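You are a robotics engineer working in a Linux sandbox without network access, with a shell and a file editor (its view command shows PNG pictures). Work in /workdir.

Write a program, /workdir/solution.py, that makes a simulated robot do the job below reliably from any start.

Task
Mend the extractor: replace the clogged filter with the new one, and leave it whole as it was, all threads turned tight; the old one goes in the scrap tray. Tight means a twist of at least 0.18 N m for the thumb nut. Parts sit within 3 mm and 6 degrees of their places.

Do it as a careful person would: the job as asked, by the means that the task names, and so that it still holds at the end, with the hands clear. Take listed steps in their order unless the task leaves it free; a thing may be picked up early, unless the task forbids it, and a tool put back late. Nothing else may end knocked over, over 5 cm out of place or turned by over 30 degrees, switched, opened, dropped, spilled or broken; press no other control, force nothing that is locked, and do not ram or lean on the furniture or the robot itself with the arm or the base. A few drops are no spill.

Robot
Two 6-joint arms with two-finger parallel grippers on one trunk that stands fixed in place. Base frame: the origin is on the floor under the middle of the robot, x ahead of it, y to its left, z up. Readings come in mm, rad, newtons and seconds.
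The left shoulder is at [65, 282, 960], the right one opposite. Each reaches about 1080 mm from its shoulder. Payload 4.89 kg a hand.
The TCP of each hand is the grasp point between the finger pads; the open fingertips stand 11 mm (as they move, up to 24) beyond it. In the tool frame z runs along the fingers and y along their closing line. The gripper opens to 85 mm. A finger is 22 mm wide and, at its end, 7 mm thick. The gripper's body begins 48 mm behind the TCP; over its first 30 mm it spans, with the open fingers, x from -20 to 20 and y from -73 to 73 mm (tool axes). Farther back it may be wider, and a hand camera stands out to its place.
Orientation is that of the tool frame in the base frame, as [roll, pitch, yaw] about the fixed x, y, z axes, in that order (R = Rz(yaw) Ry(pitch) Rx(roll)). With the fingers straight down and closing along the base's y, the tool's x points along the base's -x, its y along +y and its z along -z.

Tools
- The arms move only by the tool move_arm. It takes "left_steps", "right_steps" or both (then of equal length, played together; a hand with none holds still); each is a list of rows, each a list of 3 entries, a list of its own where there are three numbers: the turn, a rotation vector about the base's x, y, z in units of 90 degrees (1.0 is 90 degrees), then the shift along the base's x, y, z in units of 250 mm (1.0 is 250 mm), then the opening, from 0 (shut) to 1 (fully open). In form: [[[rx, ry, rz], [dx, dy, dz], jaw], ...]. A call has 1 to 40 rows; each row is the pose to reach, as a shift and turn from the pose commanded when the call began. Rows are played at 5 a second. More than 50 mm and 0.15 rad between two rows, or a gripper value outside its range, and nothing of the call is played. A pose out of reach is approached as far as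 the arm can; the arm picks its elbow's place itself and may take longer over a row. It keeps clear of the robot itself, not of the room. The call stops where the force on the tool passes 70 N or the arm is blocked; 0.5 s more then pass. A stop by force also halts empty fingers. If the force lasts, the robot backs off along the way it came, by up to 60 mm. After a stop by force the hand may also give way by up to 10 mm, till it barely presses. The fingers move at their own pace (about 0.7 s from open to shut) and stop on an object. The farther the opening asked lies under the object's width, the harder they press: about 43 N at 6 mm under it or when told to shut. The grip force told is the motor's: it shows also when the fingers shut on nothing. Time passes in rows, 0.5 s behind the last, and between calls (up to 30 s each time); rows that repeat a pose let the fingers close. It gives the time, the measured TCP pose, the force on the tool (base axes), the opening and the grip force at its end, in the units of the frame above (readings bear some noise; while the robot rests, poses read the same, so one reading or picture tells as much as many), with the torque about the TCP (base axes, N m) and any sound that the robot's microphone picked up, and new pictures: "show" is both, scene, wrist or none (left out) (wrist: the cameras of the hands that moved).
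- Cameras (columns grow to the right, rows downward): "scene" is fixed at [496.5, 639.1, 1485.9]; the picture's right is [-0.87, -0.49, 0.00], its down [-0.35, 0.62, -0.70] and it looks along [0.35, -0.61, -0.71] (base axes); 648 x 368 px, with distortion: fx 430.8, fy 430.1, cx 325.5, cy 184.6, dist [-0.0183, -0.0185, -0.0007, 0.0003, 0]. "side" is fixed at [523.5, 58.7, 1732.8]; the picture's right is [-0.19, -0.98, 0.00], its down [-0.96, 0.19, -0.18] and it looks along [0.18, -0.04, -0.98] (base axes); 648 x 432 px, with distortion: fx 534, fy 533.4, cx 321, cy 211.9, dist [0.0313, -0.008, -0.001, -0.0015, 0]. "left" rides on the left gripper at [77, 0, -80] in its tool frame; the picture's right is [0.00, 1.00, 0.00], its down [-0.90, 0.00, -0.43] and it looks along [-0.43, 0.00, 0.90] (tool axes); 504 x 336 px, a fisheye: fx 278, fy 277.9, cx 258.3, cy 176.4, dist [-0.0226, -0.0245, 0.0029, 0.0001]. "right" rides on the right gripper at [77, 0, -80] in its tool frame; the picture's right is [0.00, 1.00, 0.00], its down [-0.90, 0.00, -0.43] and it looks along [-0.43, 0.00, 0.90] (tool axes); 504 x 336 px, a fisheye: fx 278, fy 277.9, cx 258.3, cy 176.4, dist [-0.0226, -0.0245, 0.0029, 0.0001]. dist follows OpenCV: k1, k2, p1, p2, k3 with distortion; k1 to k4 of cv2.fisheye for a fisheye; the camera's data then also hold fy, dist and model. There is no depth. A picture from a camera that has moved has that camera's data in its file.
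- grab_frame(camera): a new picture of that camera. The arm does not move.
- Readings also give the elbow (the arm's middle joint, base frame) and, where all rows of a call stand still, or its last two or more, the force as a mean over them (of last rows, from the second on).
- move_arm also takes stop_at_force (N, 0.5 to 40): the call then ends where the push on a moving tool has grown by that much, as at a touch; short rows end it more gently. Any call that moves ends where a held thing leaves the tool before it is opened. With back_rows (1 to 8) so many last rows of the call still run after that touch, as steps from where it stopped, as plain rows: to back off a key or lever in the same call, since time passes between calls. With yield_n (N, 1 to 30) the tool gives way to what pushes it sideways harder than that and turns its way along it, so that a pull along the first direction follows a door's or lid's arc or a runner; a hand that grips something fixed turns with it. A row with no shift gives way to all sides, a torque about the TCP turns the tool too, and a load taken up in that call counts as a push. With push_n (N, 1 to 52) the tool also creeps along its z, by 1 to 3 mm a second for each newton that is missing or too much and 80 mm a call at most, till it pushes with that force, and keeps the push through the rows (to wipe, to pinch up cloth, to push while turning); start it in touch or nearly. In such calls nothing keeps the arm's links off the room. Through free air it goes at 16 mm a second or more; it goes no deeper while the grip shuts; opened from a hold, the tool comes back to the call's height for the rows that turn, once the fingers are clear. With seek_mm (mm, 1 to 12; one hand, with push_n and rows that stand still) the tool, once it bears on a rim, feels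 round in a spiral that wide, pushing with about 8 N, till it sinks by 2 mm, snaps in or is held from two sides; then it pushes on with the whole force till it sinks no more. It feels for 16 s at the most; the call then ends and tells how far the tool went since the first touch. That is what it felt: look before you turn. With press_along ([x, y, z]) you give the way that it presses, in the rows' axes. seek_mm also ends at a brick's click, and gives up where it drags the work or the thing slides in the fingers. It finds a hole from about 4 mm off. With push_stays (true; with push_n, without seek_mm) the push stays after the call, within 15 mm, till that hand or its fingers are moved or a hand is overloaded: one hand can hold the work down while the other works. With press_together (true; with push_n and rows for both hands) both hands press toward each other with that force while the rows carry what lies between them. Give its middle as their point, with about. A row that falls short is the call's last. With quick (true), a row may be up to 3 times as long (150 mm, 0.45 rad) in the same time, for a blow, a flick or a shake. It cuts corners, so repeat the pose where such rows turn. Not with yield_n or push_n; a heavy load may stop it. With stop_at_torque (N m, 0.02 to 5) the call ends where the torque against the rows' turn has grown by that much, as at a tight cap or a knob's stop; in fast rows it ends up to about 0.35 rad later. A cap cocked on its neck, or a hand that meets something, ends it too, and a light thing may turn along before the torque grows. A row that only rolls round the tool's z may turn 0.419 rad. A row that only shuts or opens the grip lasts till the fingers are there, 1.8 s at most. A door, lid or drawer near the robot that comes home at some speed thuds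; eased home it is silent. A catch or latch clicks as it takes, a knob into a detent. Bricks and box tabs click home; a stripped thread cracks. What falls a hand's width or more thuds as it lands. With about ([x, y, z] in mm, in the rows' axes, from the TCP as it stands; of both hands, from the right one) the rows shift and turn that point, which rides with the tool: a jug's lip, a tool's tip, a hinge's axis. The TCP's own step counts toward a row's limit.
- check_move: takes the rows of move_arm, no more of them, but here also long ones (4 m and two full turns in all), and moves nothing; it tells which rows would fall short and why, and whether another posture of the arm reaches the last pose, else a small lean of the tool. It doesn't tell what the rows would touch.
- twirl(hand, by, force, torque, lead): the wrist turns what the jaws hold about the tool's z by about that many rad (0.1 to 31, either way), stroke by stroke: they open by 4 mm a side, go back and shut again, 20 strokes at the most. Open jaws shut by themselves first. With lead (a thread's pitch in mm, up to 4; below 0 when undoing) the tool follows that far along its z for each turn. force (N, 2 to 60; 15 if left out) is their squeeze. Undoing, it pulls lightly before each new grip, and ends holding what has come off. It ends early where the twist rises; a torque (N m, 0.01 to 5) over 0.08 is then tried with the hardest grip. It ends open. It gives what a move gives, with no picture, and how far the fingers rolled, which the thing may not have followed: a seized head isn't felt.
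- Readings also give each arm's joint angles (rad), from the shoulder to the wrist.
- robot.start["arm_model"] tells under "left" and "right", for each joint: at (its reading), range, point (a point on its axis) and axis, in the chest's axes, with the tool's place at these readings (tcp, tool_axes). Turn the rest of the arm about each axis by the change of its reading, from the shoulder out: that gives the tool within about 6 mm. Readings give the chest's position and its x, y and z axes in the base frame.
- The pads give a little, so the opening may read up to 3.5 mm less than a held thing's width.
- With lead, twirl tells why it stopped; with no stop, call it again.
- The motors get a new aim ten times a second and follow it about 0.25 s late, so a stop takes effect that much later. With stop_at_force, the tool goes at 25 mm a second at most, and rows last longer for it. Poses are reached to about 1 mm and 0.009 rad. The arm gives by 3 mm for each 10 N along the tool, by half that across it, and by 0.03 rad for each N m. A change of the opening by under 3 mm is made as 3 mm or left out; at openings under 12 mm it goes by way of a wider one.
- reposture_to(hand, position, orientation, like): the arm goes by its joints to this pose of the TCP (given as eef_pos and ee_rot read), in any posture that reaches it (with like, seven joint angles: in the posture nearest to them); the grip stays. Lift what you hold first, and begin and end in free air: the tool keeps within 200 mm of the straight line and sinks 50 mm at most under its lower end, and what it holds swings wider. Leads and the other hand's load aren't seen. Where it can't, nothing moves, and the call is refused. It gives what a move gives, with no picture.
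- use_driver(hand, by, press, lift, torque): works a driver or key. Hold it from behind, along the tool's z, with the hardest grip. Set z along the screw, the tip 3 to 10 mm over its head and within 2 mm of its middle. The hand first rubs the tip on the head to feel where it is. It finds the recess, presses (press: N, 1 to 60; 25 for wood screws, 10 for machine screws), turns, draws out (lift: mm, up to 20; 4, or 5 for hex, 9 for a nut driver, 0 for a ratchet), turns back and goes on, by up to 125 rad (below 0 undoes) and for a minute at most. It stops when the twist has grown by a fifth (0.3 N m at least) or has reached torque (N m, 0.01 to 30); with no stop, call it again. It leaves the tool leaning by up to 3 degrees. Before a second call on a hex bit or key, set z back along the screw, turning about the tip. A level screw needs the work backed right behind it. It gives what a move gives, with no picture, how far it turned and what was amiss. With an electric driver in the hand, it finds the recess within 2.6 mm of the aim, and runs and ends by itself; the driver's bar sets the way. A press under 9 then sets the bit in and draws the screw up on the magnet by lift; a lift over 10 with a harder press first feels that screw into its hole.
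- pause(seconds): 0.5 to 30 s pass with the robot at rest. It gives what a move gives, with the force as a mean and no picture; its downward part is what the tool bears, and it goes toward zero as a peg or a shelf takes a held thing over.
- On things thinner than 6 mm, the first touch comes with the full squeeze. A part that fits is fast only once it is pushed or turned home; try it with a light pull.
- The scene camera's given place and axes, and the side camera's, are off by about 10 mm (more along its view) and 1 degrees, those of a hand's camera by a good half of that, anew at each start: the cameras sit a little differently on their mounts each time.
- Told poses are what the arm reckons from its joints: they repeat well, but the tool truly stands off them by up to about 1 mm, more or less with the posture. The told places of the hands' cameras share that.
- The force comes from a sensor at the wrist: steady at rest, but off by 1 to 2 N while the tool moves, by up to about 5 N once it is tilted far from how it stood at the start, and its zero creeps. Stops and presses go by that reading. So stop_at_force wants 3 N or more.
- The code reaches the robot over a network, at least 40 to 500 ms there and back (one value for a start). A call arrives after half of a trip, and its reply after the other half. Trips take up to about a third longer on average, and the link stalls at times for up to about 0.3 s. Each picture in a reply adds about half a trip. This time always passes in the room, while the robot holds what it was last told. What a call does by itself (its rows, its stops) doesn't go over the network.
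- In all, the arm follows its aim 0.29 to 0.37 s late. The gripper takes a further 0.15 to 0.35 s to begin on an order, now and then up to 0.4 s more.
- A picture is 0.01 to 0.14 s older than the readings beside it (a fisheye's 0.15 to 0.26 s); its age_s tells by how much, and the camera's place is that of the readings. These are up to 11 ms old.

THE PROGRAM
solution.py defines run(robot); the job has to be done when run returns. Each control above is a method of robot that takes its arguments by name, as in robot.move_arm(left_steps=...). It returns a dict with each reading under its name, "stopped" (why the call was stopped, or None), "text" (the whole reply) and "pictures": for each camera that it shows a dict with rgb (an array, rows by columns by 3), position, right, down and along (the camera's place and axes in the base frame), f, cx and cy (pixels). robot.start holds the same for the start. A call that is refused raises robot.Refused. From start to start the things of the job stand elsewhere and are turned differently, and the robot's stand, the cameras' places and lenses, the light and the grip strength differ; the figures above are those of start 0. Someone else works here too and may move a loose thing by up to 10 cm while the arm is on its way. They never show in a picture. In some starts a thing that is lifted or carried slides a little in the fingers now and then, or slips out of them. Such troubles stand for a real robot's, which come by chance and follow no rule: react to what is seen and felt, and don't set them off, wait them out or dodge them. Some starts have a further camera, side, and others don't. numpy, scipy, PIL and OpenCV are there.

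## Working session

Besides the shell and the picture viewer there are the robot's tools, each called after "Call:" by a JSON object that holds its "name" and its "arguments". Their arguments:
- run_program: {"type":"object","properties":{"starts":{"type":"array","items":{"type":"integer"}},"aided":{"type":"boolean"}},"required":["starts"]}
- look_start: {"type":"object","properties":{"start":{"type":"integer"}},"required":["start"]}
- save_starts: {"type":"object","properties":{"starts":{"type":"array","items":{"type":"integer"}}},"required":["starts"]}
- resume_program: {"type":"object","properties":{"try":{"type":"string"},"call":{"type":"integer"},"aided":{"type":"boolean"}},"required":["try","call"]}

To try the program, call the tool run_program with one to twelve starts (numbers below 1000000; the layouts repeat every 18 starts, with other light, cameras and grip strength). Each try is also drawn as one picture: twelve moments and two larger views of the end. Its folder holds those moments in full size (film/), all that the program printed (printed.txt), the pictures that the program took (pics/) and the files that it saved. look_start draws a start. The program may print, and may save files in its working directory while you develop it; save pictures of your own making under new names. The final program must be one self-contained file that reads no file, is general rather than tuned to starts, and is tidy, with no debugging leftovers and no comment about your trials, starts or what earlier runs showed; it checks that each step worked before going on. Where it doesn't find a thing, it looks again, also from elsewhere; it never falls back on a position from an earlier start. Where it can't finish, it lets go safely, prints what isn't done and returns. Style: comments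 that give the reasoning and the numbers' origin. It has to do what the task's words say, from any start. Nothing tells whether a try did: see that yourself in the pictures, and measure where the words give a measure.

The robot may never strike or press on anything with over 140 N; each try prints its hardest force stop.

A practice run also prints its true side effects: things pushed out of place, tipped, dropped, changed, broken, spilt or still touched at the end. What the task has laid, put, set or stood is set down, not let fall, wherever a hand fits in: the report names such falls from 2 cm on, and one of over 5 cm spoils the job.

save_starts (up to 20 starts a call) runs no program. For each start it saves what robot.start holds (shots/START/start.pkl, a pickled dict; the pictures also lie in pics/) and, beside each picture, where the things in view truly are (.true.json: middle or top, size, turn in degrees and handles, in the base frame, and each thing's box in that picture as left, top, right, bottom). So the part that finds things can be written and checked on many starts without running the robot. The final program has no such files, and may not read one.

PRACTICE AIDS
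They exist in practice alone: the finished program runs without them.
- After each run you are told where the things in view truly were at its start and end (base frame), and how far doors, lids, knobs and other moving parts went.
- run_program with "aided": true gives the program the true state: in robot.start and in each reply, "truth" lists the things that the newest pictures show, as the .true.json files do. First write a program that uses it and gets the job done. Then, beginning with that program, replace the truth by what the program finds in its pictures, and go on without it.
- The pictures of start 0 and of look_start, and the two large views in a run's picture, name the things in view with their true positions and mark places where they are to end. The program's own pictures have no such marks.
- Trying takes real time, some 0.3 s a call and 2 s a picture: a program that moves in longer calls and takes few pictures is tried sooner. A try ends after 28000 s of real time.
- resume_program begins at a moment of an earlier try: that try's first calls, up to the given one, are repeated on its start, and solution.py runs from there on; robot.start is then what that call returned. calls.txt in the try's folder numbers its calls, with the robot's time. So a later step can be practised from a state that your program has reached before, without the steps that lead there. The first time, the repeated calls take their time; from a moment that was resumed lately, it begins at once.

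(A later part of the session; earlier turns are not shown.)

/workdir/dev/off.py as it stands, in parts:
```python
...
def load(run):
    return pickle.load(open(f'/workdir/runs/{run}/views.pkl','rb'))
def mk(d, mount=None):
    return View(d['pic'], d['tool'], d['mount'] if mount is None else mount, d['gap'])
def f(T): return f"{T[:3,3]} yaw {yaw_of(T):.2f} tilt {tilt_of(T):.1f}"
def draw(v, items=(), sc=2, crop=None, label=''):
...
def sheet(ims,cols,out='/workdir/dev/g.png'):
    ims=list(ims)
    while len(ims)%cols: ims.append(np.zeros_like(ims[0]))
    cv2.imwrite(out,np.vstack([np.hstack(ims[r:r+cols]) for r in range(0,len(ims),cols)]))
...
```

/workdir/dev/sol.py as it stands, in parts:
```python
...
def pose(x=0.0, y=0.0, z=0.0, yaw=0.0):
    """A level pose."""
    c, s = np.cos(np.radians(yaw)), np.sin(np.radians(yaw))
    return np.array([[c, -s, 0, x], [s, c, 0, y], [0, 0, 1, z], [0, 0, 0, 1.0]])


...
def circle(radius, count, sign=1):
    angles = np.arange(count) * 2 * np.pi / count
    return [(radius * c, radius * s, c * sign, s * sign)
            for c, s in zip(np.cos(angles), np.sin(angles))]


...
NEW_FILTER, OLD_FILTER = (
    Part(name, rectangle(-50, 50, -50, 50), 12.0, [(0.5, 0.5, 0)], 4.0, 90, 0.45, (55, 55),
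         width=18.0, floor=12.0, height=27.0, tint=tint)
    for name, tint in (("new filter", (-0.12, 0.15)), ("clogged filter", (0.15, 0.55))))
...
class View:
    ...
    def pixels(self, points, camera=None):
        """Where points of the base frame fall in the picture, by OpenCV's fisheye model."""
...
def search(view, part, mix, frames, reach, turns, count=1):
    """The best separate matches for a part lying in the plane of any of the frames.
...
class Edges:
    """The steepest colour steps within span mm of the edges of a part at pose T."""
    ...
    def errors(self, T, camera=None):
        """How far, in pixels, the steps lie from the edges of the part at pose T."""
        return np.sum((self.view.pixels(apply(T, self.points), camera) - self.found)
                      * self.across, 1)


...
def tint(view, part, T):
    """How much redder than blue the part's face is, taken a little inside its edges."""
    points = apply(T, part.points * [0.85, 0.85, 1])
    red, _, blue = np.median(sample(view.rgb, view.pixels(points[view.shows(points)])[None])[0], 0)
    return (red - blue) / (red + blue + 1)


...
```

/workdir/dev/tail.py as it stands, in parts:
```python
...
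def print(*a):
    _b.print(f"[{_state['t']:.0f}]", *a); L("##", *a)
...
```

Call:
{"name": "run_program", "arguments": {"starts": [6,9,11,16,17,19,20,22,23,25,26,28], "aided": true}}

```text
start 6: the program ran to its end; ended at 3334 s after 930 calls; force stops 0; side effects: none; picture: runs/014_start6/film.png
truly, at the start (base frame, mm): new filter middle [738.0, 211.0, 753.0], turned -108.0 degrees; filter grille middle [807.0, 30.0, 832.0], turned -90.0 degrees; thumb nut middle [807.0, 96.0, 831.0], turned -90.0 degrees; thumb nut middle [807.0, -35.0, 831.0], turned -90.0 degrees; clogged filter middle [807.0, 30.0, 803.0], turned -90.0 degrees; scrap tray top [842.0, -195.0, 744.0], turned -90.0 degrees; scrap tray middle [842.0, -195.0, 754.0], turned -90.0 degrees
truly, at the end (base frame, mm): new filter middle [808.0, 30.0, 803.0], turned 90.0 degrees; filter grille middle [731.0, -184.0, 753.0], turned 93.0 degrees; thumb nut middle [800.0, 195.0, 753.0], turned -108.0 degrees; thumb nut middle [795.0, 8.0, 809.0], turned -169.0 degrees; clogged filter middle [843.0, -202.0, 757.0], turned -87.0 degrees; scrap tray top [843.0, -202.0, 744.0], turned -87.0 degrees
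isn't to be seen
[702]   setback: the thumb nut isn't to be seen
[812]   setback: the thumb nut isn't to be seen
[812] FAILED take_off_nut (1,)
[812] done: take off the first thumb nut
[1030]   setback: the thumb nut slipped out of the fingers (injected)
[1082] done: take off the second thumb nut
[1108]   setback: the grille slipped out of the fingers (injected)
[1268]   setback: the grille isn't to be seen
[1438]   setback: the grille isn't to be seen
[1609]   setback: the grille isn't to be seen
[1793]   setback: the grille isn't to be seen
[1972]   setback: the grille isn't to be seen
[1972] FAILED take_off_grille ()
[1972] done: take off the grille
[2038]   setback: the clogged filter slipped out of the fingers (injected)
[2078]   setback: the right hand met something in its way
[2122]   setback: the right hand met something in its way
[2168]   setback: the right hand met something in its way
[2202]   setback: the clogged filter slipped out of the fingers
[2247] done: put the clogged filter in the scrap tray
[2280]   setback: the new filter slipped out of the fingers (injected)
[2300]   setback: the new filter is no longer where it was seen
[2334]   setback: the left arm fell short: out of reach
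[2392] done: fit the new filter
[2423]   setback: the fingers didn't get hold of the grille
[2456]   setback: the fingers didn't get hold of the grille
[2490]   setback: the fingers didn't get hold of the grille
[2523]   setback: the fingers didn't get hold of the grille
[2557]   setback: the fingers didn't get hold of the grille
[2591]   setback: the fingers didn't get hold of the grille
[2596] FAILED fit_grille ()
[2596] done: fit the grille
[2686]   setback: the thumb nut isn't to be seen
[2777]   setback: the thumb nut isn't to be seen
[2871]   setback: the thumb nut isn't to be seen
[2965]   setback: the thumb nut isn't to be seen
[3062]   setback: the thumb nut isn't to be seen
[3165]   setback: the thumb nut isn't to be seen
[3165] FAILED fit_nut (1,)
[3165] done: fit and tighten the first thumb nut
[3214]   setback: the thumb nut slipped out of the fingers (injected)
[3238]   setback: the thumb nut is no longer where it was seen
[3261]   setback: the thumb nut is no longer where it was seen
[3284]   setback: the thumb nut is no longer where it was seen
[3306]   setback: the thumb nut is no longer where it was seen
[3329]   setback: the thumb nut is no longer where it was seen
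[3331] FAILED fit_nut (-1,)
[3331] done: fit and tighten the second thumb nut

start 9: the program ran to its end; ended at 1715 s after 510 calls; force stops 0; side effects: none; picture: runs/014_start9/film.png
truly, at the start (base frame, mm): new filter middle [720.0, 339.0, 753.0], turned 82.0 degrees; filter grille middle [807.0, 130.0, 832.0], turned -90.0 degrees; thumb nut middle [807.0, 196.0, 831.0], turned -90.0 degrees; thumb nut middle [807.0, 65.0, 831.0], turned -90.0 degrees; clogged filter middle [807.0, 130.0, 803.0], turned -90.0 degrees; scrap tray top [842.0, -95.0, 744.0], turned -90.0 degrees; scrap tray middle [842.0, -95.0, 754.0], turned -90.0 degrees
truly, at the end (base frame, mm): new filter middle [807.0, 130.0, 803.0], turned 90.0 degrees; filter grille middle [808.0, 130.0, 832.0], turned -90.0 degrees; thumb nut middle [807.0, 196.0, 831.0], turned 33.0 degrees; thumb nut middle [807.0, 65.0, 831.0], turned 123.0 degrees; clogged filter middle [841.0, -95.0, 757.0], turned -90.0 degrees; scrap tray top [842.0, -95.0, 744.0], turned -90.0 degrees
[16] done: find the extractor
[36] done: calibrate the left camera
[62] done: calibrate the right camera
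[316]   setback: the thumb nut slipped out of the fingers (injected)
[338]   setback: the thumb nut is no longer where it was seen
[361]   setback: the left arm fell short: out of reach
[381]   setback: the thumb nut is no longer where it was seen
[407]   setback: the thumb nut is no longer where it was seen
[448] done: take off the first thumb nut
[727]   setback: the thumb nut slipped out of the fingers (injected)
[770] done: take off the second thumb nut
[792]   setback: the grille slipped out of the fingers (injected)
[834] done: take off the grille
[858]   setback: the clogged filter is no longer where it was seen
[899]   setback: the clogged filter slipped out of the fingers (injected)
[951] done: put the clogged filter in the scrap tray
[978]   setback: the new filter slipped out of the fingers
[1008]   setback: the new filter slipped out of the fingers (injected)
[1074] done: fit the new filter
[1111]   setback: the grille slipped out of the fingers (injected)
[1169] done: fit the grille
[1186]   setback: the thumb nut is no longer where it was seen
[1222]   setback: the thumb nut slipped out of the fingers (injected)
[1438] done: fit and tighten the first thumb nut
[1461]   setback: the thumb nut slipped out of the fingers
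[1497]   setback: the thumb nut slipped out of the fingers (injected)
[1712] done: fit and tighten the second thumb nut

start 11: the program ran to its end; ended at 1741 s after 536 calls; force stops 0; side effects: none; picture: runs/014_start11/film.png
truly, at the start (base frame, mm): new filter middle [785.0, 269.0, 753.0], turned -28.0 degrees; filter grille middle [857.0, 80.0, 832.0], turned -90.0 degrees; thumb nut middle [857.0, 146.0, 831.0], turned -90.0 degrees; thumb nut middle [857.0, 15.0, 831.0], turned -90.0 degrees; clogged filter middle [857.0, 80.0, 803.0], turned -90.0 degrees; scrap tray top [892.0, -145.0, 744.0], turned -90.0 degrees
truly, at the end (base frame, mm): new filter middle [857.0, 80.0, 803.0], turned -90.0 degrees; filter grille middle [857.0, 79.0, 832.0], turned -90.0 degrees; thumb nut middle [857.0, 146.0, 831.0], turned -7.0 degrees; thumb nut middle [829.0, 35.0, 831.0], turned 117.0 degrees; clogged filter middle [892.0, -145.0, 757.0], turned -90.0 degrees; scrap tray top [892.0, -145.0, 744.0], turned -90.0 degrees
[18] done: find the extractor
[41] done: calibrate the left camera
[71] done: calibrate the right camera
[331]   setback: the thumb nut slipped out of the fingers (injected)
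[378] done: take off the first thumb nut
[596]   setback: the thumb nut slipped out of the fingers (injected)
[659] done: take off the second thumb nut
[689]   setback: the grille slipped out of the fingers (injected)
[737] done: take off the grille
[769]   setback: the clogged filter is no longer where it was seen
[799]   setback: the clogged filter is no longer where it was seen
[838]   setback: the clogged filter slipped out of the fingers (injected)
[863]   setback: the clogged filter is no longer where it was seen
[918] done: put the clogged filter in the scrap tray
[958]   setback: the new filter slipped out of the fingers (injected)
[1024] done: fit the new filter
[1065]   setback: the grille slipped out of the fingers (injected)
[1119] done: fit the grille
[1155]   setback: the thumb nut slipped out of the fingers (injected)
[1415] done: fit and tighten the first thumb nut
[1453]   setback: the thumb nut slipped out of the fingers (injected)
[1491]   setback: the thumb nut isn't to be seen in the fingers
[1544]   setback: the thumb nut isn't to be seen in the fingers
[1608]   setback: the thumb nut isn't to be seen in the fingers
[1661]   setback: the thumb nut isn't to be seen in the fingers
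[1735]   setback: the thumb nut doesn't sit on its stud
[1737] FAILED fit_nut (-1,)
[1737] done: fit and tighten the second thumb nut

start 16: the program crashed; ended at 1441 s after 439 calls; force stops 0; side effects: fx nut0 is still touched; picture: runs/014_start16/film.png
truly, at the start (base frame, mm): new filter middle [825.0, 217.0, 753.0], turned -139.0 degrees; filter grille middle [807.0, 30.0, 832.0], turned -90.0 degrees; thumb nut middle [807.0, 96.0, 831.0], turned -90.0 degrees; thumb nut middle [807.0, -35.0, 831.0], turned -90.0 degrees; clogged filter middle [807.0, 30.0, 803.0], turned -90.0 degrees; scrap tray top [842.0, -195.0, 744.0], turned -90.0 degrees
truly, at the end (base frame, mm): new filter middle [807.0, 29.0, 803.0], turned -90.0 degrees; filter grille middle [807.0, 29.0, 832.0], turned -90.0 degrees; thumb nut middle [805.0, 97.0, 865.0], turned 75.0 degrees; thumb nut middle [692.0, 176.0, 748.0], turned 154.0 degrees; clogged filter middle [841.0, -195.0, 757.0], turned 0.0 degrees; scrap tray top [842.0, -195.0, 744.0], turned -90.0 degrees; extractor leaflet middle [1042.0, 17.0, 873.0], turned -92.0 degrees; scrap tray middle [842.0, -195.0, 754.0], turned -90.0 degrees
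(injected)
[909] done: take off the second thumb nut
[937]   setback: the grille slipped out of the fingers (injected)
[992] done: take off the grille
[1057]   setback: the clogged filter slipped out of the fingers (injected)
[1124]   setback: the right arm fell short: out of reach
[1175] done: put the clogged filter in the scrap tray
[1211]   setback: the new filter slipped out of the fingers (injected)
[1258] done: fit the new filter
[1297]   setback: the grille slipped out of the fingers (injected)
[1366] done: fit the grille
[1404]   setback: the thumb nut slipped out of the fingers (injected)
[1440]   setback: the thumb nut isn't to be seen in the fingers
Traceback (most recent call last):
  File "solution.py", line 942, in persist
    attempt(*arguments)
    ~~~~~~~^^^^^^^^^^^^
  File "solution.py", line 1021, in fit_nut
    self.put(carrier, carrier.rim @ inv(self.rim) @ goal, STUD_TIP - THREAD_START)
    ~~~~~~~~^^^^^^^^^^^^^^^^^^^^^^^^^^^^^^^^^^^^^^^^^^^^^^^^^^^^^^^^^^^^^^^^^^^^^^
  File "solution.py", line 1177, in _put2
    return _put(self, hand, goal, depth)
  File "solution.py", line 888, in put
    hand.check_hold()
    ~~~~~~~~~~~~~~~^^
  File "solution.py", line 1141, in g
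    o = f(self, *a, **k); after(self, o, *a); return o
  File "solution.py", line 583, in check_hold
    raise Miss(f"the {part.name} isn't to be seen in the fingers")
<run_path>.Miss: the thumb nut isn't to be seen in the fingers

During handling of the above exception, another exception occurred:

Traceback (most recent call last):
  File "solution.py", line 1151, in run
    try: _run(_R(robot))
         ~~~~^^^^^^^^^^^
  File "solution.py", line 1087, in run
    while steps and job.persist(*steps[0][1:]):
                    ~~~~~~~~~~~^^^^^^^^^^^^^^^
  File "solution.py", line 1182, in _persist2
    ok = _persist(self, attempt, *a)
  File "solution.py", line 946, in persist
    self.recover()
    ~~~~~~~~~~~~^^
  File "solution.py", line 1141, in g
    o = f(self, *a, **k); after(self, o, *a); return o
  File "solution.py", line 928, in recover
    tools = [T @ inv(hand.hold) for T in hand.part.alike(self.homes[hand.part])]
                                                         ~~~~~~~~~~^^^^^^^^^^^
KeyError: <<run_path>.Part object at 0x7f04e2184cd0>

start 17: the program ran to its end; ended at 2495 s after 1104 calls; force stops 0; side effects: none; picture: runs/014_start17/film.png
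truly, at the start (base frame, mm): new filter middle [790.0, 203.0, 753.0], turned 18.0 degrees; filter grille middle [807.0, 30.0, 832.0], turned -90.0 degrees; thumb nut middle [807.0, 96.0, 831.0], turned -90.0 degrees; thumb nut middle [807.0, -35.0, 831.0], turned -90.0 degrees; clogged filter middle [807.0, 30.0, 803.0], turned -90.0 degrees; scrap tray top [842.0, -195.0, 744.0], turned -90.0 degrees; scrap tray middle [842.0, -195.0, 754.0], turned -90.0 degrees
truly, at the end (base frame, mm): new filter middle [807.0, 30.0, 803.0], turned 90.0 degrees; filter grille middle [685.0, -146.0, 752.0], turned -90.0 degrees; thumb nut middle [774.0, 117.0, 751.0], turned -156.0 degrees; thumb nut middle [696.0, 81.0, 747.0], turned 2.0 degrees; clogged filter middle [866.0, -86.0, 791.0], turned -180.0 degrees; scrap tray top [842.0, -198.0, 744.0], turned -90.0 degrees
thumb nut
[768]   setback: the thumb nut is no longer where it was seen
[798]   setback: the thumb nut is no longer where it was seen
[828]   setback: the thumb nut is no longer where it was seen
[863]   setback: the thumb nut is no longer where it was seen
[866] FAILED take_off_nut (-1,)
[866] done: take off the second thumb nut
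[893]   setback: the grille slipped out of the fingers (injected)
[953] done: take off the grille
[996]   setback: the clogged filter slipped out of the fingers (injected)
[1022]   setback: the right arm fell short: out of reach
[1033]   setback: the right arm fell short: out of reach
[1044]   setback: the right arm fell short: out of reach
[1054]   setback: the right arm fell short: out of reach
[1067]   setback: the right arm fell short: out of reach
[1067] FAILED scrap_old_filter ()
[1067] done: put the clogged filter in the scrap tray
[1101]   setback: the new filter slipped out of the fingers (injected)
[1132]   setback: the left hand met something in its way
[1177]   setback: the left hand met something in its way
[1220]   setback: the left hand met something in its way
[1278] done: fit the new filter
[1314]   setback: the grille slipped out of the fingers (injected)
[1444]   setback: the grille doesn't go down into its place
[1590]   setback: the grille doesn't go down into its place
[1739]   setback: the grille doesn't go down into its place
[1891]   setback: the grille doesn't go down into its place
[2044]   setback: the grille doesn't go down into its place
[2062] FAILED fit_grille ()
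[2062] done: fit the grille
[2085]   setback: the thumb nut is no longer where it was seen
[2113]   setback: the thumb nut is no longer where it was seen
[2142]   setback: the thumb nut is no longer where it was seen
[2171]   setback: the thumb nut is no longer where it was seen
[2200]   setback: the thumb nut is no longer where it was seen
[2228]   setback: the thumb nut is no longer where it was seen
[2231] FAILED fit_nut (1,)
[2231] done: fit and tighten the first thumb nut
[2257]   setback: the thumb nut is no longer where it was seen
[2302]   setback: the thumb nut slipped out of the fingers (injected)
[2346]   setback: the thumb nut isn't to be seen in the fingers
[2392]   setback: the fingers met something on their way to the thumb nut
[2434]   setback: the thumb nut isn't to be seen in the fingers
[2489]   setback: the thumb nut slipped out of the fingers
[2492] FAILED fit_nut (-1,)
[2492] done: fit and tighten the second thumb nut

start 19: the program ran to its end; ended at 3798 s after 977 calls; force stops 0; side effects: fx nut0 on the floor; picture: runs/014_start19/film.png
truly, at the start (base frame, mm): new filter middle [818.0, 280.0, 753.0], turned 91.0 degrees; filter grille middle [807.0, 80.0, 832.0], turned -90.0 degrees; thumb nut middle [807.0, 146.0, 831.0], turned -90.0 degrees; thumb nut middle [807.0, 15.0, 831.0], turned -90.0 degrees; clogged filter middle [807.0, 80.0, 803.0], turned -90.0 degrees; scrap tray top [842.0, -145.0, 744.0], turned -90.0 degrees
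truly, at the end (base frame, mm): new filter middle [818.0, 280.0, 753.0], turned 91.0 degrees; filter grille middle [807.0, 81.0, 832.0], turned -90.0 degrees; thumb nut middle [381.0, 347.0, 13.0], turned -37.0 degrees; thumb nut middle [674.0, 134.0, 747.0], turned -44.0 degrees; clogged filter middle [807.0, 79.0, 803.0], turned -90.0 degrees; scrap tray top [842.0, -154.0, 744.0], turned -89.0 degrees
n't to be seen
[610]   setback: the thumb nut isn't to be seen
[709]   setback: the thumb nut isn't to be seen
[813]   setback: the thumb nut isn't to be seen
[813] FAILED take_off_nut (1,)
[813] done: take off the first thumb nut
[1121]   setback: the thumb nut slipped out of the fingers (injected)
[1172] done: take off the second thumb nut
[1194]   setback: the grille slipped out of the fingers (injected)
[1349]   setback: the grille isn't to be seen
[1514]   setback: the grille isn't to be seen
[1691]   setback: the grille isn't to be seen
[1869]   setback: the grille isn't to be seen
[2047]   setback: the grille isn't to be seen
[2047] FAILED take_off_grille ()
[2047] done: take off the grille
[2096]   setback: the clogged filter is no longer where it was seen
[2199]   setback: the clogged filter isn't to be seen
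[2310]   setback: the clogged filter isn't to be seen
[2422]   setback: the clogged filter isn't to be seen
[2538]   setback: the clogged filter isn't to be seen
[2657]   setback: the clogged filter isn't to be seen
[2657] FAILED scrap_old_filter ()
[2657] done: put the clogged filter in the scrap tray
[2692]   setback: the new filter slipped out of the fingers
[2717]   setback: the new filter slipped out of the fingers
[2747]   setback: the new filter slipped out of the fingers (injected)
[2790]   setback: the left hand met something in its way
[2857]   setback: the left hand met something in its way
[2903]   setback: the left hand met something in its way
[2921] FAILED fit_new_filter ()
[2921] done: fit the new filter
[2960]   setback: the grille slipped out of the fingers (injected)
[3008] done: fit the grille
[3093]   setback: the thumb nut isn't to be seen
[3185]   setback: the thumb nut isn't to be seen
[3276]   setback: the thumb nut isn't to be seen
[3365]   setback: the thumb nut isn't to be seen
[3455]   setback: the thumb nut isn't to be seen
[3552]   setback: the thumb nut isn't to be seen
[3552] FAILED fit_nut (1,)
[3552] done: fit and tighten the first thumb nut
[3594]   setback: the thumb nut slipped out of the fingers (injected)
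[3632]   setback: the thumb nut isn't to be seen in the fingers
[3671]   setback: the fingers met something on their way to the thumb nut
[3712]   setback: the thumb nut isn't to be seen in the fingers
[3758]   setback: the thumb nut is no longer where it was seen
[3789]   setback: the thumb nut is no longer where it was seen
[3793] FAILED fit_nut (-1,)
[3793] done: fit and tighten the second thumb nut

start 20: the program ran to its end; ended at 2752 s after 851 calls; force stops 0; side effects: none; picture: runs/014_start20/film.png
truly, at the start (base frame, mm): new filter middle [894.0, 344.0, 753.0], turned -178.0 degrees; filter grille middle [857.0, 80.0, 832.0], turned -90.0 degrees; thumb nut middle [857.0, 146.0, 831.0], turned -90.0 degrees; thumb nut middle [857.0, 15.0, 831.0], turned -90.0 degrees; clogged filter middle [857.0, 80.0, 803.0], turned -90.0 degrees; scrap tray top [892.0, -145.0, 744.0], turned -90.0 degrees
truly, at the end (base frame, mm): new filter middle [857.0, 80.0, 803.0], turned 90.0 degrees; filter grille middle [857.0, 81.0, 832.0], turned -90.0 degrees; thumb nut middle [748.0, 115.0, 753.0], turned 160.0 degrees; thumb nut middle [839.0, 154.0, 837.0], turned -84.0 degrees; clogged filter middle [891.0, -145.0, 757.0], turned -90.0 degrees; scrap tray top [892.0, -145.0, 744.0], turned -90.0 degrees
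[26] done: find the extractor
[51] done: calibrate the left camera
[83] done: calibrate the right camera
[331]   setback: the thumb nut slipped out of the fingers (injected)
[379] done: take off the first thumb nut
[622]   setback: the thumb nut slipped out of the fingers (injected)
[665]   setback: the fingers met something on their way to the thumb nut
[703]   setback: the thumb nut is no longer where it was seen
[744]   setback: the thumb nut is no longer where it was seen
[783]   setback: the thumb nut is no longer where it was seen
[822]   setback: the thumb nut is no longer where it was seen
[826] FAILED take_off_nut (-1,)
[826] done: take off the second thumb nut
[858]   setback: the grille slipped out of the fingers (injected)
[881]   setback: the grille is no longer where it was seen
[945] done: take off the grille
[984]   setback: the clogged filter is no longer where it was seen
[1025]   setback: the clogged filter slipped out of the fingers (injected)
[1054]   setback: the clogged filter is no longer where it was seen
[1112] done: put the clogged filter in the scrap tray
[1153]   setback: the new filter slipped out of the fingers (injected)
[1212] done: fit the new filter
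[1247]   setback: the grille slipped out of the fingers (injected)
[1297] done: fit the grille
[1335]   setback: the thumb nut slipped out of the fingers (injected)
[1421]   setback: the thumb nut doesn't sit on its stud
[1550]   setback: the thumb nut isn't to be seen
[1681]   setback: the thumb nut isn't to be seen
[1807]   setback: the thumb nut isn't to be seen
[1940]   setback: the thumb nut isn't to be seen
[1940] FAILED fit_nut (1,)
[1940] done: fit and tighten the first thumb nut
[2086]   setback: the thumb nut isn't to be seen
[2224]   setback: the thumb nut isn't to be seen
[2356]   setback: the thumb nut isn't to be seen
[2481]   setback: the thumb nut isn't to be seen
[2624]   setback: the thumb nut isn't to be seen
[2744]   setback: the thumb nut isn't to be seen
[2744] FAILED fit_nut (-1,)
[2744] done: fit and tighten the second thumb nut

start 22: the program crashed; ended at 1503 s after 468 calls; force stops 0; side effects: none; picture: runs/014_start22/film.png
truly, at the start (base frame, mm): new filter middle [785.0, 223.0, 753.0], turned 83.0 degrees; filter grille middle [857.0, -20.0, 832.0], turned -90.0 degrees; thumb nut middle [857.0, 46.0, 831.0], turned -90.0 degrees; thumb nut middle [857.0, -85.0, 831.0], turned -90.0 degrees; clogged filter middle [857.0, -20.0, 803.0], turned -90.0 degrees; scrap tray top [892.0, -245.0, 744.0], turned -90.0 degrees
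truly, at the end (base frame, mm): new filter middle [843.0, 80.0, 796.0], turned 90.0 degrees; filter grille middle [737.0, -189.0, 752.0], turned -90.0 degrees; thumb nut middle [723.0, 38.0, 747.0], turned -90.0 degrees; thumb nut middle [715.0, -44.0, 748.0], turned 77.0 degrees; clogged filter middle [892.0, -245.0, 757.0], turned -90.0 degrees; scrap tray top [892.0, -245.0, 744.0], turned -90.0 degrees; extractor leaflet middle [1074.0, 76.0, 873.0], turned -96.0 degrees; scrap tray middle [892.0, -245.0, 754.0], turned -90.0 degrees
ped out of the fingers (injected)
[344]   setback: the thumb nut is no longer where it was seen
[384]   setback: the thumb nut isn't to be seen in the fingers
[419]   setback: the thumb nut is no longer where it was seen
[456]   setback: the thumb nut isn't to be seen in the fingers
[495]   setback: the thumb nut is no longer where it was seen
[499] FAILED take_off_nut (1,)
[499] done: take off the first thumb nut
[887]   setback: the thumb nut slipped out of the fingers (injected)
[930] done: take off the second thumb nut
[953]   setback: the grille slipped out of the fingers (injected)
[1009] done: take off the grille
[1039]   setback: the clogged filter slipped out of the fingers (injected)
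[1088] done: put the clogged filter in the scrap tray
[1124]   setback: the new filter slipped out of the fingers (injected)
[1135]   setback: the left arm fell short: out of reach
[1140]   setback: the left arm fell short: out of reach
[1145]   setback: the left arm fell short: out of reach
[1150]   setback: the left arm fell short: out of reach
[1155]   setback: the left arm fell short: out of reach
[1155] FAILED fit_new_filter ()
[1155] done: fit the new filter
[1186]   setback: the grille slipped out of the fingers (injected)
[1226]   setback: the right hand met something in its way
[1277]   setback: the right hand met something in its way
[1328]   setback: the right hand met something in its way
[1379]   setback: the right hand met something in its way
[1431]   setback: the right hand met something in its way
[1450] FAILED fit_grille ()
[1450] done: fit the grille
[1482]   setback: the thumb nut is no longer where it was seen
Traceback (most recent call last):
  File "solution.py", line 1151, in run
    try: _run(_R(robot))
         ~~~~^^^^^^^^^^^
  File "solution.py", line 1087, in run
    while steps and job.persist(*steps[0][1:]):
                    ~~~~~~~~~~~^^^^^^^^^^^^^^^
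  File "solution.py", line 1182, in _persist2
    ok = _persist(self, attempt, *a)
  File "solution.py", line 942, in persist
    attempt(*arguments)
    ~~~~~~~^^^^^^^^^^^^
  File "solution.py", line 1018, in fit_nut
    self.bring(NUT, T, NUT.alike(self.homes[NUT]), 12)
                                 ~~~~~~~~~~^^^^^
KeyError: <<run_path>.Part object at 0x7ff7a25b0cd0>

start 23: the program ran to its end; ended at 2619 s after 875 calls; force stops 0; side effects: none; picture: runs/014_start23/film.png
truly, at the start (base frame, mm): new filter middle [757.0, 252.0, 753.0], turned 165.0 degrees; filter grille middle [807.0, 30.0, 832.0], turned -90.0 degrees; thumb nut middle [807.0, 96.0, 831.0], turned -90.0 degrees; thumb nut middle [807.0, -35.0, 831.0], turned -90.0 degrees; clogged filter middle [807.0, 30.0, 803.0], turned -90.0 degrees; scrap tray top [842.0, -195.0, 744.0], turned -90.0 degrees; scrap tray middle [842.0, -195.0, 754.0], turned -90.0 degrees
truly, at the end (base frame, mm): new filter middle [757.0, 252.0, 753.0], turned 165.0 degrees; filter grille middle [807.0, 30.0, 832.0], turned -90.0 degrees; thumb nut middle [671.0, 7.0, 747.0], turned -47.0 degrees; thumb nut middle [757.0, -21.0, 832.0], turned 30.0 degrees; clogged filter middle [807.0, 30.0, 803.0], turned -90.0 degrees; scrap tray top [842.0, -195.0, 744.0], turned -90.0 degrees
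[14] done: find the extractor
[35] done: calibrate the left camera
[62] done: calibrate the right camera
[361]   setback: the thumb nut slipped out of the fingers (injected)
[406] done: take off the first thumb nut
[633]   setback: the thumb nut slipped out of the fingers (injected)
[685] done: take off the second thumb nut
[708]   setback: the grille slipped out of the fingers (injected)
[751] done: take off the grille
[900]   setback: the clogged filter isn't to be seen
[1041]   setback: the clogged filter isn't to be seen
[1177]   setback: the clogged filter isn't to be seen
[1318]   setback: the clogged filter isn't to be seen
[1452]   setback: the clogged filter isn't to be seen
[1580]   setback: the clogged filter isn't to be seen
[1580] FAILED scrap_old_filter ()
[1580] done: put the clogged filter in the scrap tray
[1623]   setback: the new filter slipped out of the fingers (injected)
[1652]   setback: the new filter slipped out of the fingers
[1674]   setback: the new filter slipped out of the fingers
[1802]   setback: the new filter doesn't go down into its place
[1944]   setback: the new filter doesn't go down into its place
[2086]   setback: the new filter doesn't go down into its place
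[2104] FAILED fit_new_filter ()
[2104] done: fit the new filter
[2142]   setback: the grille slipped out of the fingers (injected)
[2202] done: fit the grille
[2236]   setback: the thumb nut slipped out of the fingers (injected)
[2263]   setback: the thumb nut is no longer where it was seen
[2290]   setback: the thumb nut is no longer where it was seen
[2331]   setback: the thumb nut isn't to be seen in the fingers
[2370]   setback: the fingers met something on their way to the thumb nut
[2395]   setback: the fingers met something on their way to the thumb nut
[2398] FAILED fit_nut (1,)
[2398] done: fit and tighten the first thumb nut
[2445]   setback: the thumb nut slipped out of the fingers (injected)
[2474]   setback: the thumb nut is no longer where it was seen
[2508]   setback: the fingers met something on their way to the thumb nut
[2523]   setback: the thumb nut is out of reach
[2568]   setback: the thumb nut isn't to be seen in the fingers
[2613]   setback: the thumb nut is no longer where it was seen
[2616] FAILED fit_nut (-1,)
[2616] done: fit and tighten the second thumb nut

start 25: the program ran to its end; ended at 1903 s after 557 calls; force stops 0; side effects: none; picture: runs/014_start25/film.png
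truly, at the start (base frame, mm): new filter middle [800.0, 335.0, 753.0], turned 104.0 degrees; filter grille middle [857.0, 80.0, 832.0], turned -90.0 degrees; thumb nut middle [857.0, 146.0, 831.0], turned -90.0 degrees; thumb nut middle [857.0, 15.0, 831.0], turned -90.0 degrees; clogged filter middle [857.0, 80.0, 803.0], turned -90.0 degrees; scrap tray top [892.0, -145.0, 744.0], turned -90.0 degrees
truly, at the end (base frame, mm): new filter middle [857.0, 80.0, 803.0], turned 90.0 degrees; filter grille middle [857.0, 80.0, 832.0], turned -90.0 degrees; thumb nut middle [723.0, 31.0, 753.0], turned 19.0 degrees; thumb nut middle [857.0, 14.0, 831.0], turned 67.0 degrees; clogged filter middle [891.0, -145.0, 757.0], turned -180.0 degrees; scrap tray top [892.0, -145.0, 744.0], turned -90.0 degrees
[34] done: find the extractor
[56] done: calibrate the left camera
[84] done: calibrate the right camera
[308]   setback: the thumb nut slipped out of the fingers (injected)
[363] done: take off the first thumb nut
[602]   setback: the thumb nut slipped out of the fingers (injected)
[654] done: take off the second thumb nut
[684]   setback: the grille slipped out of the fingers (injected)
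[762] done: take off the grille
[808]   setback: the clogged filter slipped out of the fingers (injected)
[866] done: put the clogged filter in the scrap tray
[905]   setback: the new filter slipped out of the fingers (injected)
[954] done: fit the new filter
[992]   setback: the grille slipped out of the fingers (injected)
[1053] done: fit the grille
[1087]   setback: the thumb nut slipped out of the fingers (injected)
[1179]   setback: the thumb nut is no longer where it was seen
[1297]   setback: the thumb nut isn't to be seen
[1421]   setback: the thumb nut isn't to be seen
[1538]   setback: the thumb nut isn't to be seen
[1585]   setback: the thumb nut is no longer where it was seen
[1587] FAILED fit_nut (1,)
[1587] done: fit and tighten the first thumb nut
[1627]   setback: the thumb nut slipped out of the fingers (injected)
[1899] done: fit and tighten the second thumb nut

start 26: the program ran to its end; ended at 1679 s after 509 calls; force stops 0; side effects: none; picture: runs/014_start26/film.png
truly, at the start (base frame, mm): new filter middle [781.0, 346.0, 753.0], turned -22.0 degrees; filter grille middle [807.0, 130.0, 832.0], turned -90.0 degrees; thumb nut middle [807.0, 196.0, 831.0], turned -90.0 degrees; thumb nut middle [807.0, 65.0, 831.0], turned -90.0 degrees; clogged filter middle [807.0, 130.0, 803.0], turned -90.0 degrees; scrap tray top [842.0, -95.0, 744.0], turned -90.0 degrees
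truly, at the end (base frame, mm): 
[19] done: find the extractor
[44] done: calibrate the left camera
[76] done: calibrate the right camera
[403]   setback: the thumb nut slipped out of the fingers (injected)
[466] done: take off the first thumb nut
[692]   setback: the thumb nut slipped out of the fingers (injected)
[745] done: take off the second thumb nut
[772]   setback: the grille slipped out of the fingers (injected)
[849] done: take off the grille
[898]   setback: the clogged filter slipped out of the fingers (injected)
[962] done: put the clogged filter in the scrap tray
[1001]   setback: the new filter slipped out of the fingers (injected)
[1050] done: fit the new filter
[1094]   setback: the grille slipped out of the fingers (injected)
[1164] done: fit the grille
[1203]   setback: the thumb nut slipped out of the fingers (injected)
[1248]   setback: the thumb nut isn't to be seen in the fingers
[1295]   setback: the fingers met something on their way to the thumb nut
[1319]   setback: the thumb nut is no longer where it was seen
[1341]   setback: the thumb nut is no longer where it was seen
[1384]   setback: the thumb nut isn't to be seen in the fingers
[1403] FAILED fit_nut (1,)
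[1403] done: fit and tighten the first thumb nut
[1442]   setback: the thumb nut slipped out of the fingers (injected)
[1488]   setback: the thumb nut isn't to be seen in the fingers
[1535]   setback: the fingers met something on their way to the thumb nut
[1578]   setback: the thumb nut isn't to be seen in the fingers
[1636]   setback: the thumb nut isn't to be seen in the fingers
[1672]   setback: the thumb nut is no longer where it was seen
[1676] FAILED fit_nut (-1,)
[1676] done: fit and tighten the second thumb nut

start 28: the program ran to its end; ended at 2294 s after 908 calls; force stops 0; side effects: none; picture: runs/014_start28/film.png
truly, at the start (base frame, mm): new filter middle [799.0, 148.0, 753.0], turned 129.0 degrees; filter grille middle [857.0, -70.0, 832.0], turned -90.0 degrees; thumb nut middle [857.0, -4.0, 831.0], turned -90.0 degrees; thumb nut middle [857.0, -135.0, 831.0], turned -90.0 degrees; clogged filter middle [857.0, -70.0, 803.0], turned -90.0 degrees; scrap tray top [892.0, -295.0, 744.0], turned -90.0 degrees; scrap tray middle [892.0, -295.0, 754.0], turned -90.0 degrees
truly, at the end (base frame, mm): new filter middle [857.0, -70.0, 803.0], turned 90.0 degrees; filter grille middle [740.0, -247.0, 752.0], turned -90.0 degrees; thumb nut middle [857.0, -5.0, 831.0], turned 95.0 degrees; thumb nut middle [857.0, -136.0, 831.0], turned 113.0 degrees; clogged filter middle [860.0, -200.0, 778.0], turned -90.0 degrees; scrap tray top [892.0, -328.0, 744.0], turned -90.0 degrees
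[23] done: find the extractor
[48] done: calibrate the left camera
[74] done: calibrate the right camera
[311]   setback: the thumb nut slipped out of the fingers (injected)
[366] done: take off the first thumb nut
[582]   setback: the thumb nut slipped out of the fingers (injected)
[631] done: take off the second thumb nut
[652]   setback: the grille slipped out of the fingers (injected)
[694] done: take off the grille
[722]   setback: the clogged filter slipped out of the fingers (injected)
[790]   setback: the right arm fell short: out of reach
[801]   setback: the right arm fell short: out of reach
[813]   setback: the right arm fell short: out of reach
[826]   setback: the right arm fell short: out of reach
[838]   setback: the right arm fell short: out of reach
[838] FAILED scrap_old_filter ()
[838] done: put the clogged filter in the scrap tray
[875]   setback: the new filter slipped out of the fingers (injected)
[908]   setback: the new filter slipped out of the fingers
[960] done: fit the new filter
[987]   setback: the grille slipped out of the fingers (injected)
[1113]   setback: the grille doesn't go down into its place
[1248]   setback: the grille doesn't go down into its place
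[1384]   setback: the grille doesn't go down into its place
[1522]   setback: the grille doesn't go down into its place
[1661]   setback: the grille doesn't go down into its place
[1678] FAILED fit_grille ()
[1678] done: fit the grille
[1710]   setback: the thumb nut slipped out of the fingers (injected)
[1956] done: fit and tighten the first thumb nut
[1997]   setback: the thumb nut slipped out of the fingers (injected)
[2291] done: fit and tighten the second thumb nut
```

```bash
cd /workdir; cat > dev/sum.py <<'E'
import re,sys,glob
for run in sorted(glob.glob(f'/workdir/runs/{sys.argv[1]}_*'),key=lambda r:int(r.split('start')[-1])):
    L=open(run+'/log.txt').read().split('\n'); cur=None; out=[]
    for l in L:
        t=l[1:8].strip(); b=l[10:]
        if b.startswith('DROP'):
            cur=dict(t=t,what=b[5:],after=None,n=0,view=None); out.append(cur)
        elif cur and b.startswith('VIEW'):
            if cur['view'] is None: cur['view']=b.split()[1]
            if cur['after'] is None and '|' in b and cur['n']<=1: cur['after']=b[b.index('|'):]
        elif cur and 'setback' in b: cur['n']+=1
        elif cur and 'FAILED' in b: cur['fail']=True
        elif cur and b.startswith('## done'): cur=None
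    for c in out:
        if c['n']>1 or c.get('fail') or len(sys.argv)>2:
            print(run.split('start')[-1],c['t'],'v',c['view'],re.sub(r'\.\d+(?=[ \]])|\.(?=[ \]])','',c['what'][:c['what'].index('[')-5]+c['what'][c['what'].index('['):]).replace('  ',' '),'n',c['n']-1,'FAIL' if c.get('fail') else '',(c['after'] or '').replace('.0','')[:90])
E
python3 dev/sum.py 014; grep -c DROP runs/014*/log.txt | awk -F: '{s+=$2} END{print s}'
```

```text
6 296.4 v 15 thumb nut [-5 64 28] n 5 FAIL | mb nut [799, 196, 753] y-108 t90
6 1104.1 v 91 grille [-65 -98 30] n 5 FAIL | grille [743, -83, 808] y-74 t53 | mb nut [799, 196, 753] y-108 t90
6 2034.8 v 140 clogged filter [ 2 -13 30] n 4  | grille [745, -78, 805] y-84 t45 | mb nut [799, 196, 753] y-108 t90
6 2276.5 v 174 new filter [-42 110 30] n 2  | filter [788, 140, 793] y-90 t57 | grille [731, -184, 753] y93 t161 | mb nut [799, 196, 7
6 3208.9 v 293 thumb nut [-51 -23 30] n 5 FAIL | grille [731, -184, 753] y93 t161 | mb nut [800, 195, 753] y-108 t90 | mb nut [795, 8, 80
9 312.7 v 15 thumb nut [-9 67 29 ] n 4  | mb nut [769, 200, 832] y121 t180
11 833.7 v 54 clogged filter [ 1 -9 30] n 1  
11 1448.5 v 114 thumb nut [-89 -26 30] n 5 FAIL | mb nut [754, 21, 747] y-42 t180
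16 375.5 v 15 thumb nut [-3 68 28] n 5 FAIL | mb nut [782, 128, 747] y-15 t180
16 1052.3 v 82 clogged filter [ 14 -94 30] n 1  | mb nut [671, 95, 747] y75 t180 | filter [818, -71, 795] y-90 t67
16 1400.4 v 126 thumb nut [-131  66  30] n 1  | mb nut [675, 96, 747] y75 t180
17 311.2 v 15 thumb nut [-39 80 29] n 5 FAIL | mb nut [773, 116, 752] y-158 t57
17 697.4 v 46 thumb nut [-90 -37 29] n 5 FAIL | mb nut [773, 116, 752] y-158 t57 | mb nut [692, 26, 747] y-142 t180
17 992.1 v 95 clogged filter [ 6 -39 30] n 5 FAIL | mb nut [773, 116, 752] y-158 t57 | mb nut [692, 26, 747] y-142 t180 | filter [804, 0, 83
17 1097.9 v 111 new filter [-14 134 30] n 3  | mb nut [774, 117, 751] y-156 t48 | mb nut [692, 26, 747] y-142 t180 | filter [804, 0, 83
17 1310.3 v 138 grille [-117 -168  30] n 5 FAIL | mb nut [774, 117, 751] y-156 t48 | mb nut [692, 26, 747] y-142 t180 | filter [820, -72, 
17 2298.1 v 326 thumb nut [-78 -23  30] n 4 FAIL | mb nut [774, 117, 751] y-156 t48 | mb nut [692, 6, 747] y-100 t180 | filter [866, -86, 7
19 301.3 v 15 thumb nut [-7 71 29] n 5 FAIL | mb nut [381, 347, 13] y-37 t90
19 1190.1 v 90 grille [-35 -56 30] n 5 FAIL | grille [763, -10, 815] y-90 t71 | mb nut [381, 347, 13] y-37 t90
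19 2742.4 v 202 new filter [ 4 50 30] n 3 FAIL | filter [814, 135, 846] y83 t21 | grille [768, -21, 819] y-85 t33 | mb nut [381, 347, 13]
19 3590.9 v 306 thumb nut [-130  51  30] n 5 FAIL | mb nut [381, 347, 13] y-37 t90 | mb nut [671, 108, 747] y-44 t180
20 616.1 v 22 thumb nut [ -65 -113  29] n 5 FAIL | mb nut [754, -11, 747] y-24 t180
20 853.3 v 61 grille [-64 101  30 ] n 1  | grille [813, 203, 798] y-81 t41 | mb nut [754, -11, 747] y-24 t180
20 1021.3 v 80 clogged filter [ 1 -7 30] n 1  | mb nut [754, -11, 747] y-24 t180
20 1331.1 v 117 thumb nut [-126  27  29] n 5 FAIL | mb nut [748, 115, 753] y160 t90 | mb nut [754, -11, 747] y-24 t180
22 316.1 v 15 thumb nut [-41 86 29 ] n 5 FAIL | mb nut [816, 80, 747] y180 t180
22 1118.6 v 90 new filter [-16 56 30] n 5 FAIL | filter [843, 80, 796] y90 t69 | mb nut [723, 38, 747] y-90 t180
22 1183.0 v 100 grille [ -94 -132  30] n 5 FAIL | filter [843, 80, 796] y90 t69 | grille [756, -161, 795] y-85 t28 | mb nut [723, 38, 747]
23 1619.3 v 107 new filter [-33 149 30] n 5 FAIL 
23 2231.8 v 218 thumb nut [-78 65 30] n 5 FAIL | mb nut [723, 58, 747] y-49 t180
23 2440.9 v 255 thumb nut [-46 -51  30 ] n 5 FAIL 
25 1083.8 v 91 thumb nut [-111  1  29] n 5 FAIL | mb nut [723, 31, 753] y19 t90
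26 1198.5 v 87 thumb nut [-78 49 30] n 5 FAIL | mb nut [715, 165, 747] y7 t180
26 1437.0 v 125 thumb nut [ -4 -65 30 ] n 5 FAIL | mb nut [806, 65, 864] y-82 t178
28 718.0 v 52 clogged filter [ 11 -74 30] n 5 FAIL | filter [862, -171, 795] y-90 t67
28 871.8 v 71 new filter [-41 157 30] n 1  | filter [862, -171, 795] y-90 t67
28 983.7 v 87 grille [ -76 -113  30] n 5 FAIL | grille [753, -185, 792] y-74 t45 | filter [868, -184, 792] y-90 t54
86
```

```bash
cd /workdir; awk '$0 ~ /done: take off the grille/ {f=1} f' runs/014_start23/log.txt | grep "VIEW\|DET\|##" | head -8 | cut -c1-170; for s in 9 11 20; do awk '$0 ~ /done: take off the grille/ {f=1} f' runs/014_start$s/log.txt | grep "VIEW\|DET\|##" | grep -m1 -B4 "no longer" | cut -c1-170; done
```

```text
[  750.9] ## done: take off the grille
[  753.4] VIEW 41 find look_from
[  753.4] DET 41 find scrap tray [ 837.93 -193.76  741.  ] yaw 90.19 tilt 0.4 ERR [-4.13  1.16  1.  ] 0.2 tilt 0
[  762.9] VIEW 42 find look_from
[  762.9] DET 42 find scrap tray [ 841.61 -194.96  739.23] yaw 90.12 tilt 0.3 ERR [-0.33  0.08 -0.77] 0.1 tilt 0
[  771.3] VIEW 43 find look_from
[  787.3] VIEW 44 find look_from
[  800.9] VIEW 45 find look_from
[  845.7] DET 68 find scrap tray [841.19 -95.32 738.4 ] yaw 90.03 tilt 0.0 ERR [-0.82 -0.33 -1.6 ] 0.0 tilt 0
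[  853.8] VIEW 69 find look_from | mb nut [672.0, 196.0, 747.0] y123.0 t180
[  853.8] DET 69 find clogged filter [809.81 130.58 787.08] yaw 90.02 tilt 3.9 ERR [ 3.69  0.87 -2.45] 0.0 tilt 0
[  857.7] VIEW 70 pick confirm | mb nut [672.0, 196.0, 747.0] y123.0 t180
[  857.7] ##   setback: the clogged filter is no longer where it was seen
[  749.5] DET 45 find scrap tray [ 891.75 -145.36  741.44] yaw 90.18 tilt 0.4 ERR [-0.32 -0.41  1.44] 0.2 tilt 0
[  759.0] VIEW 46 find look_from
[  759.0] DET 46 find clogged filter [858.53  80.37 790.4 ] yaw 89.86 tilt 3.0 ERR [2.22 0.4  0.88] -0.1 tilt 0
[  768.6] VIEW 47 pick confirm
[  768.6] ##   setback: the clogged filter is no longer where it was seen
[  959.8] DET 74 find scrap tray [ 891.   -143.93  739.12] yaw 90.33 tilt 0.4 ERR [-0.97  0.97 -0.88] 0.3 tilt 0
[  969.7] VIEW 75 find look_from | mb nut [754.0, -11.0, 747.0] y-24.0 t180
[  969.7] DET 75 find clogged filter [859.04  79.68 787.46] yaw 89.74 tilt 2.7 ERR [ 2.66 -0.41 -2.06] -0.3 tilt 0
[  983.5] VIEW 76 pick confirm | mb nut [754.0, -11.0, 747.0] y-24.0 t180
[  983.5] ##   setback: the clogged filter is no longer where it was seen
```

```bash
cd /workdir/dev; cat > t18.py <<'E'
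from off import *
ims=[]
for run,i in (('014_start23',43),('014_start9',69),('014_start9',70),('014_start11',47)):
    d=load(run)[i]; v=mk(d)
    t=[t for t in d['truth'] if t['name']=='clogged filter'][0]
    T=pose(t['centre'][0],t['centre'][1],790,90)
    e=Edges(v,OLD_FILTER,OLD_FILTER.mixes[0],T,3)
    print(run,i,v.camera[:3,3]-T[:3,3],'tint',tint(v,OLD_FILTER,T),len(e.points),e.sought,np.sum(np.abs(e.errors(T))<1),[f(x) for x in search(v,OLD_FILTER,OLD_FILTER.mixes[0],[T],14,[0])])
    c=v.pixels(T[:3,3]).astype(int); x0=np.clip(c[0]-120,0,504-240); y0=np.clip(c[1]-110,0,336-220)
    im=draw(v,[],sc=3,crop=(x0,y0,x0+240,y0+220),label=f'{run} {i}')
    for p in e.found: cv2.circle(im,tuple(((p-[x0,y0]+0.5)*3).astype(int)),1,(0,255,0),-1)
    ims.append(im)
sheet(ims,2)
E
python3 t18.py
```

```text
014_start23 43 [-85.36   0.55 251.47] tint 0.109658636 156 156 148 ['[807.  30. 790.] yaw 90.00 tilt 0.0']
014_start9 69 [-76.1    2.96 238.79] tint 0.2808439 140 156 110 ['[807. 131. 790.] yaw 90.00 tilt 0.0']
014_start9 70 [-78.36  30.41 155.63] tint 0.2818626 131 131 113 ['[807. 130. 790.] yaw 90.00 tilt 0.0']
014_start11 47 [-90.58 -24.23 146.94] tint 0.2416853 136 137 66 ['[859.  79. 790.] yaw 90.00 tilt 0.0']
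```

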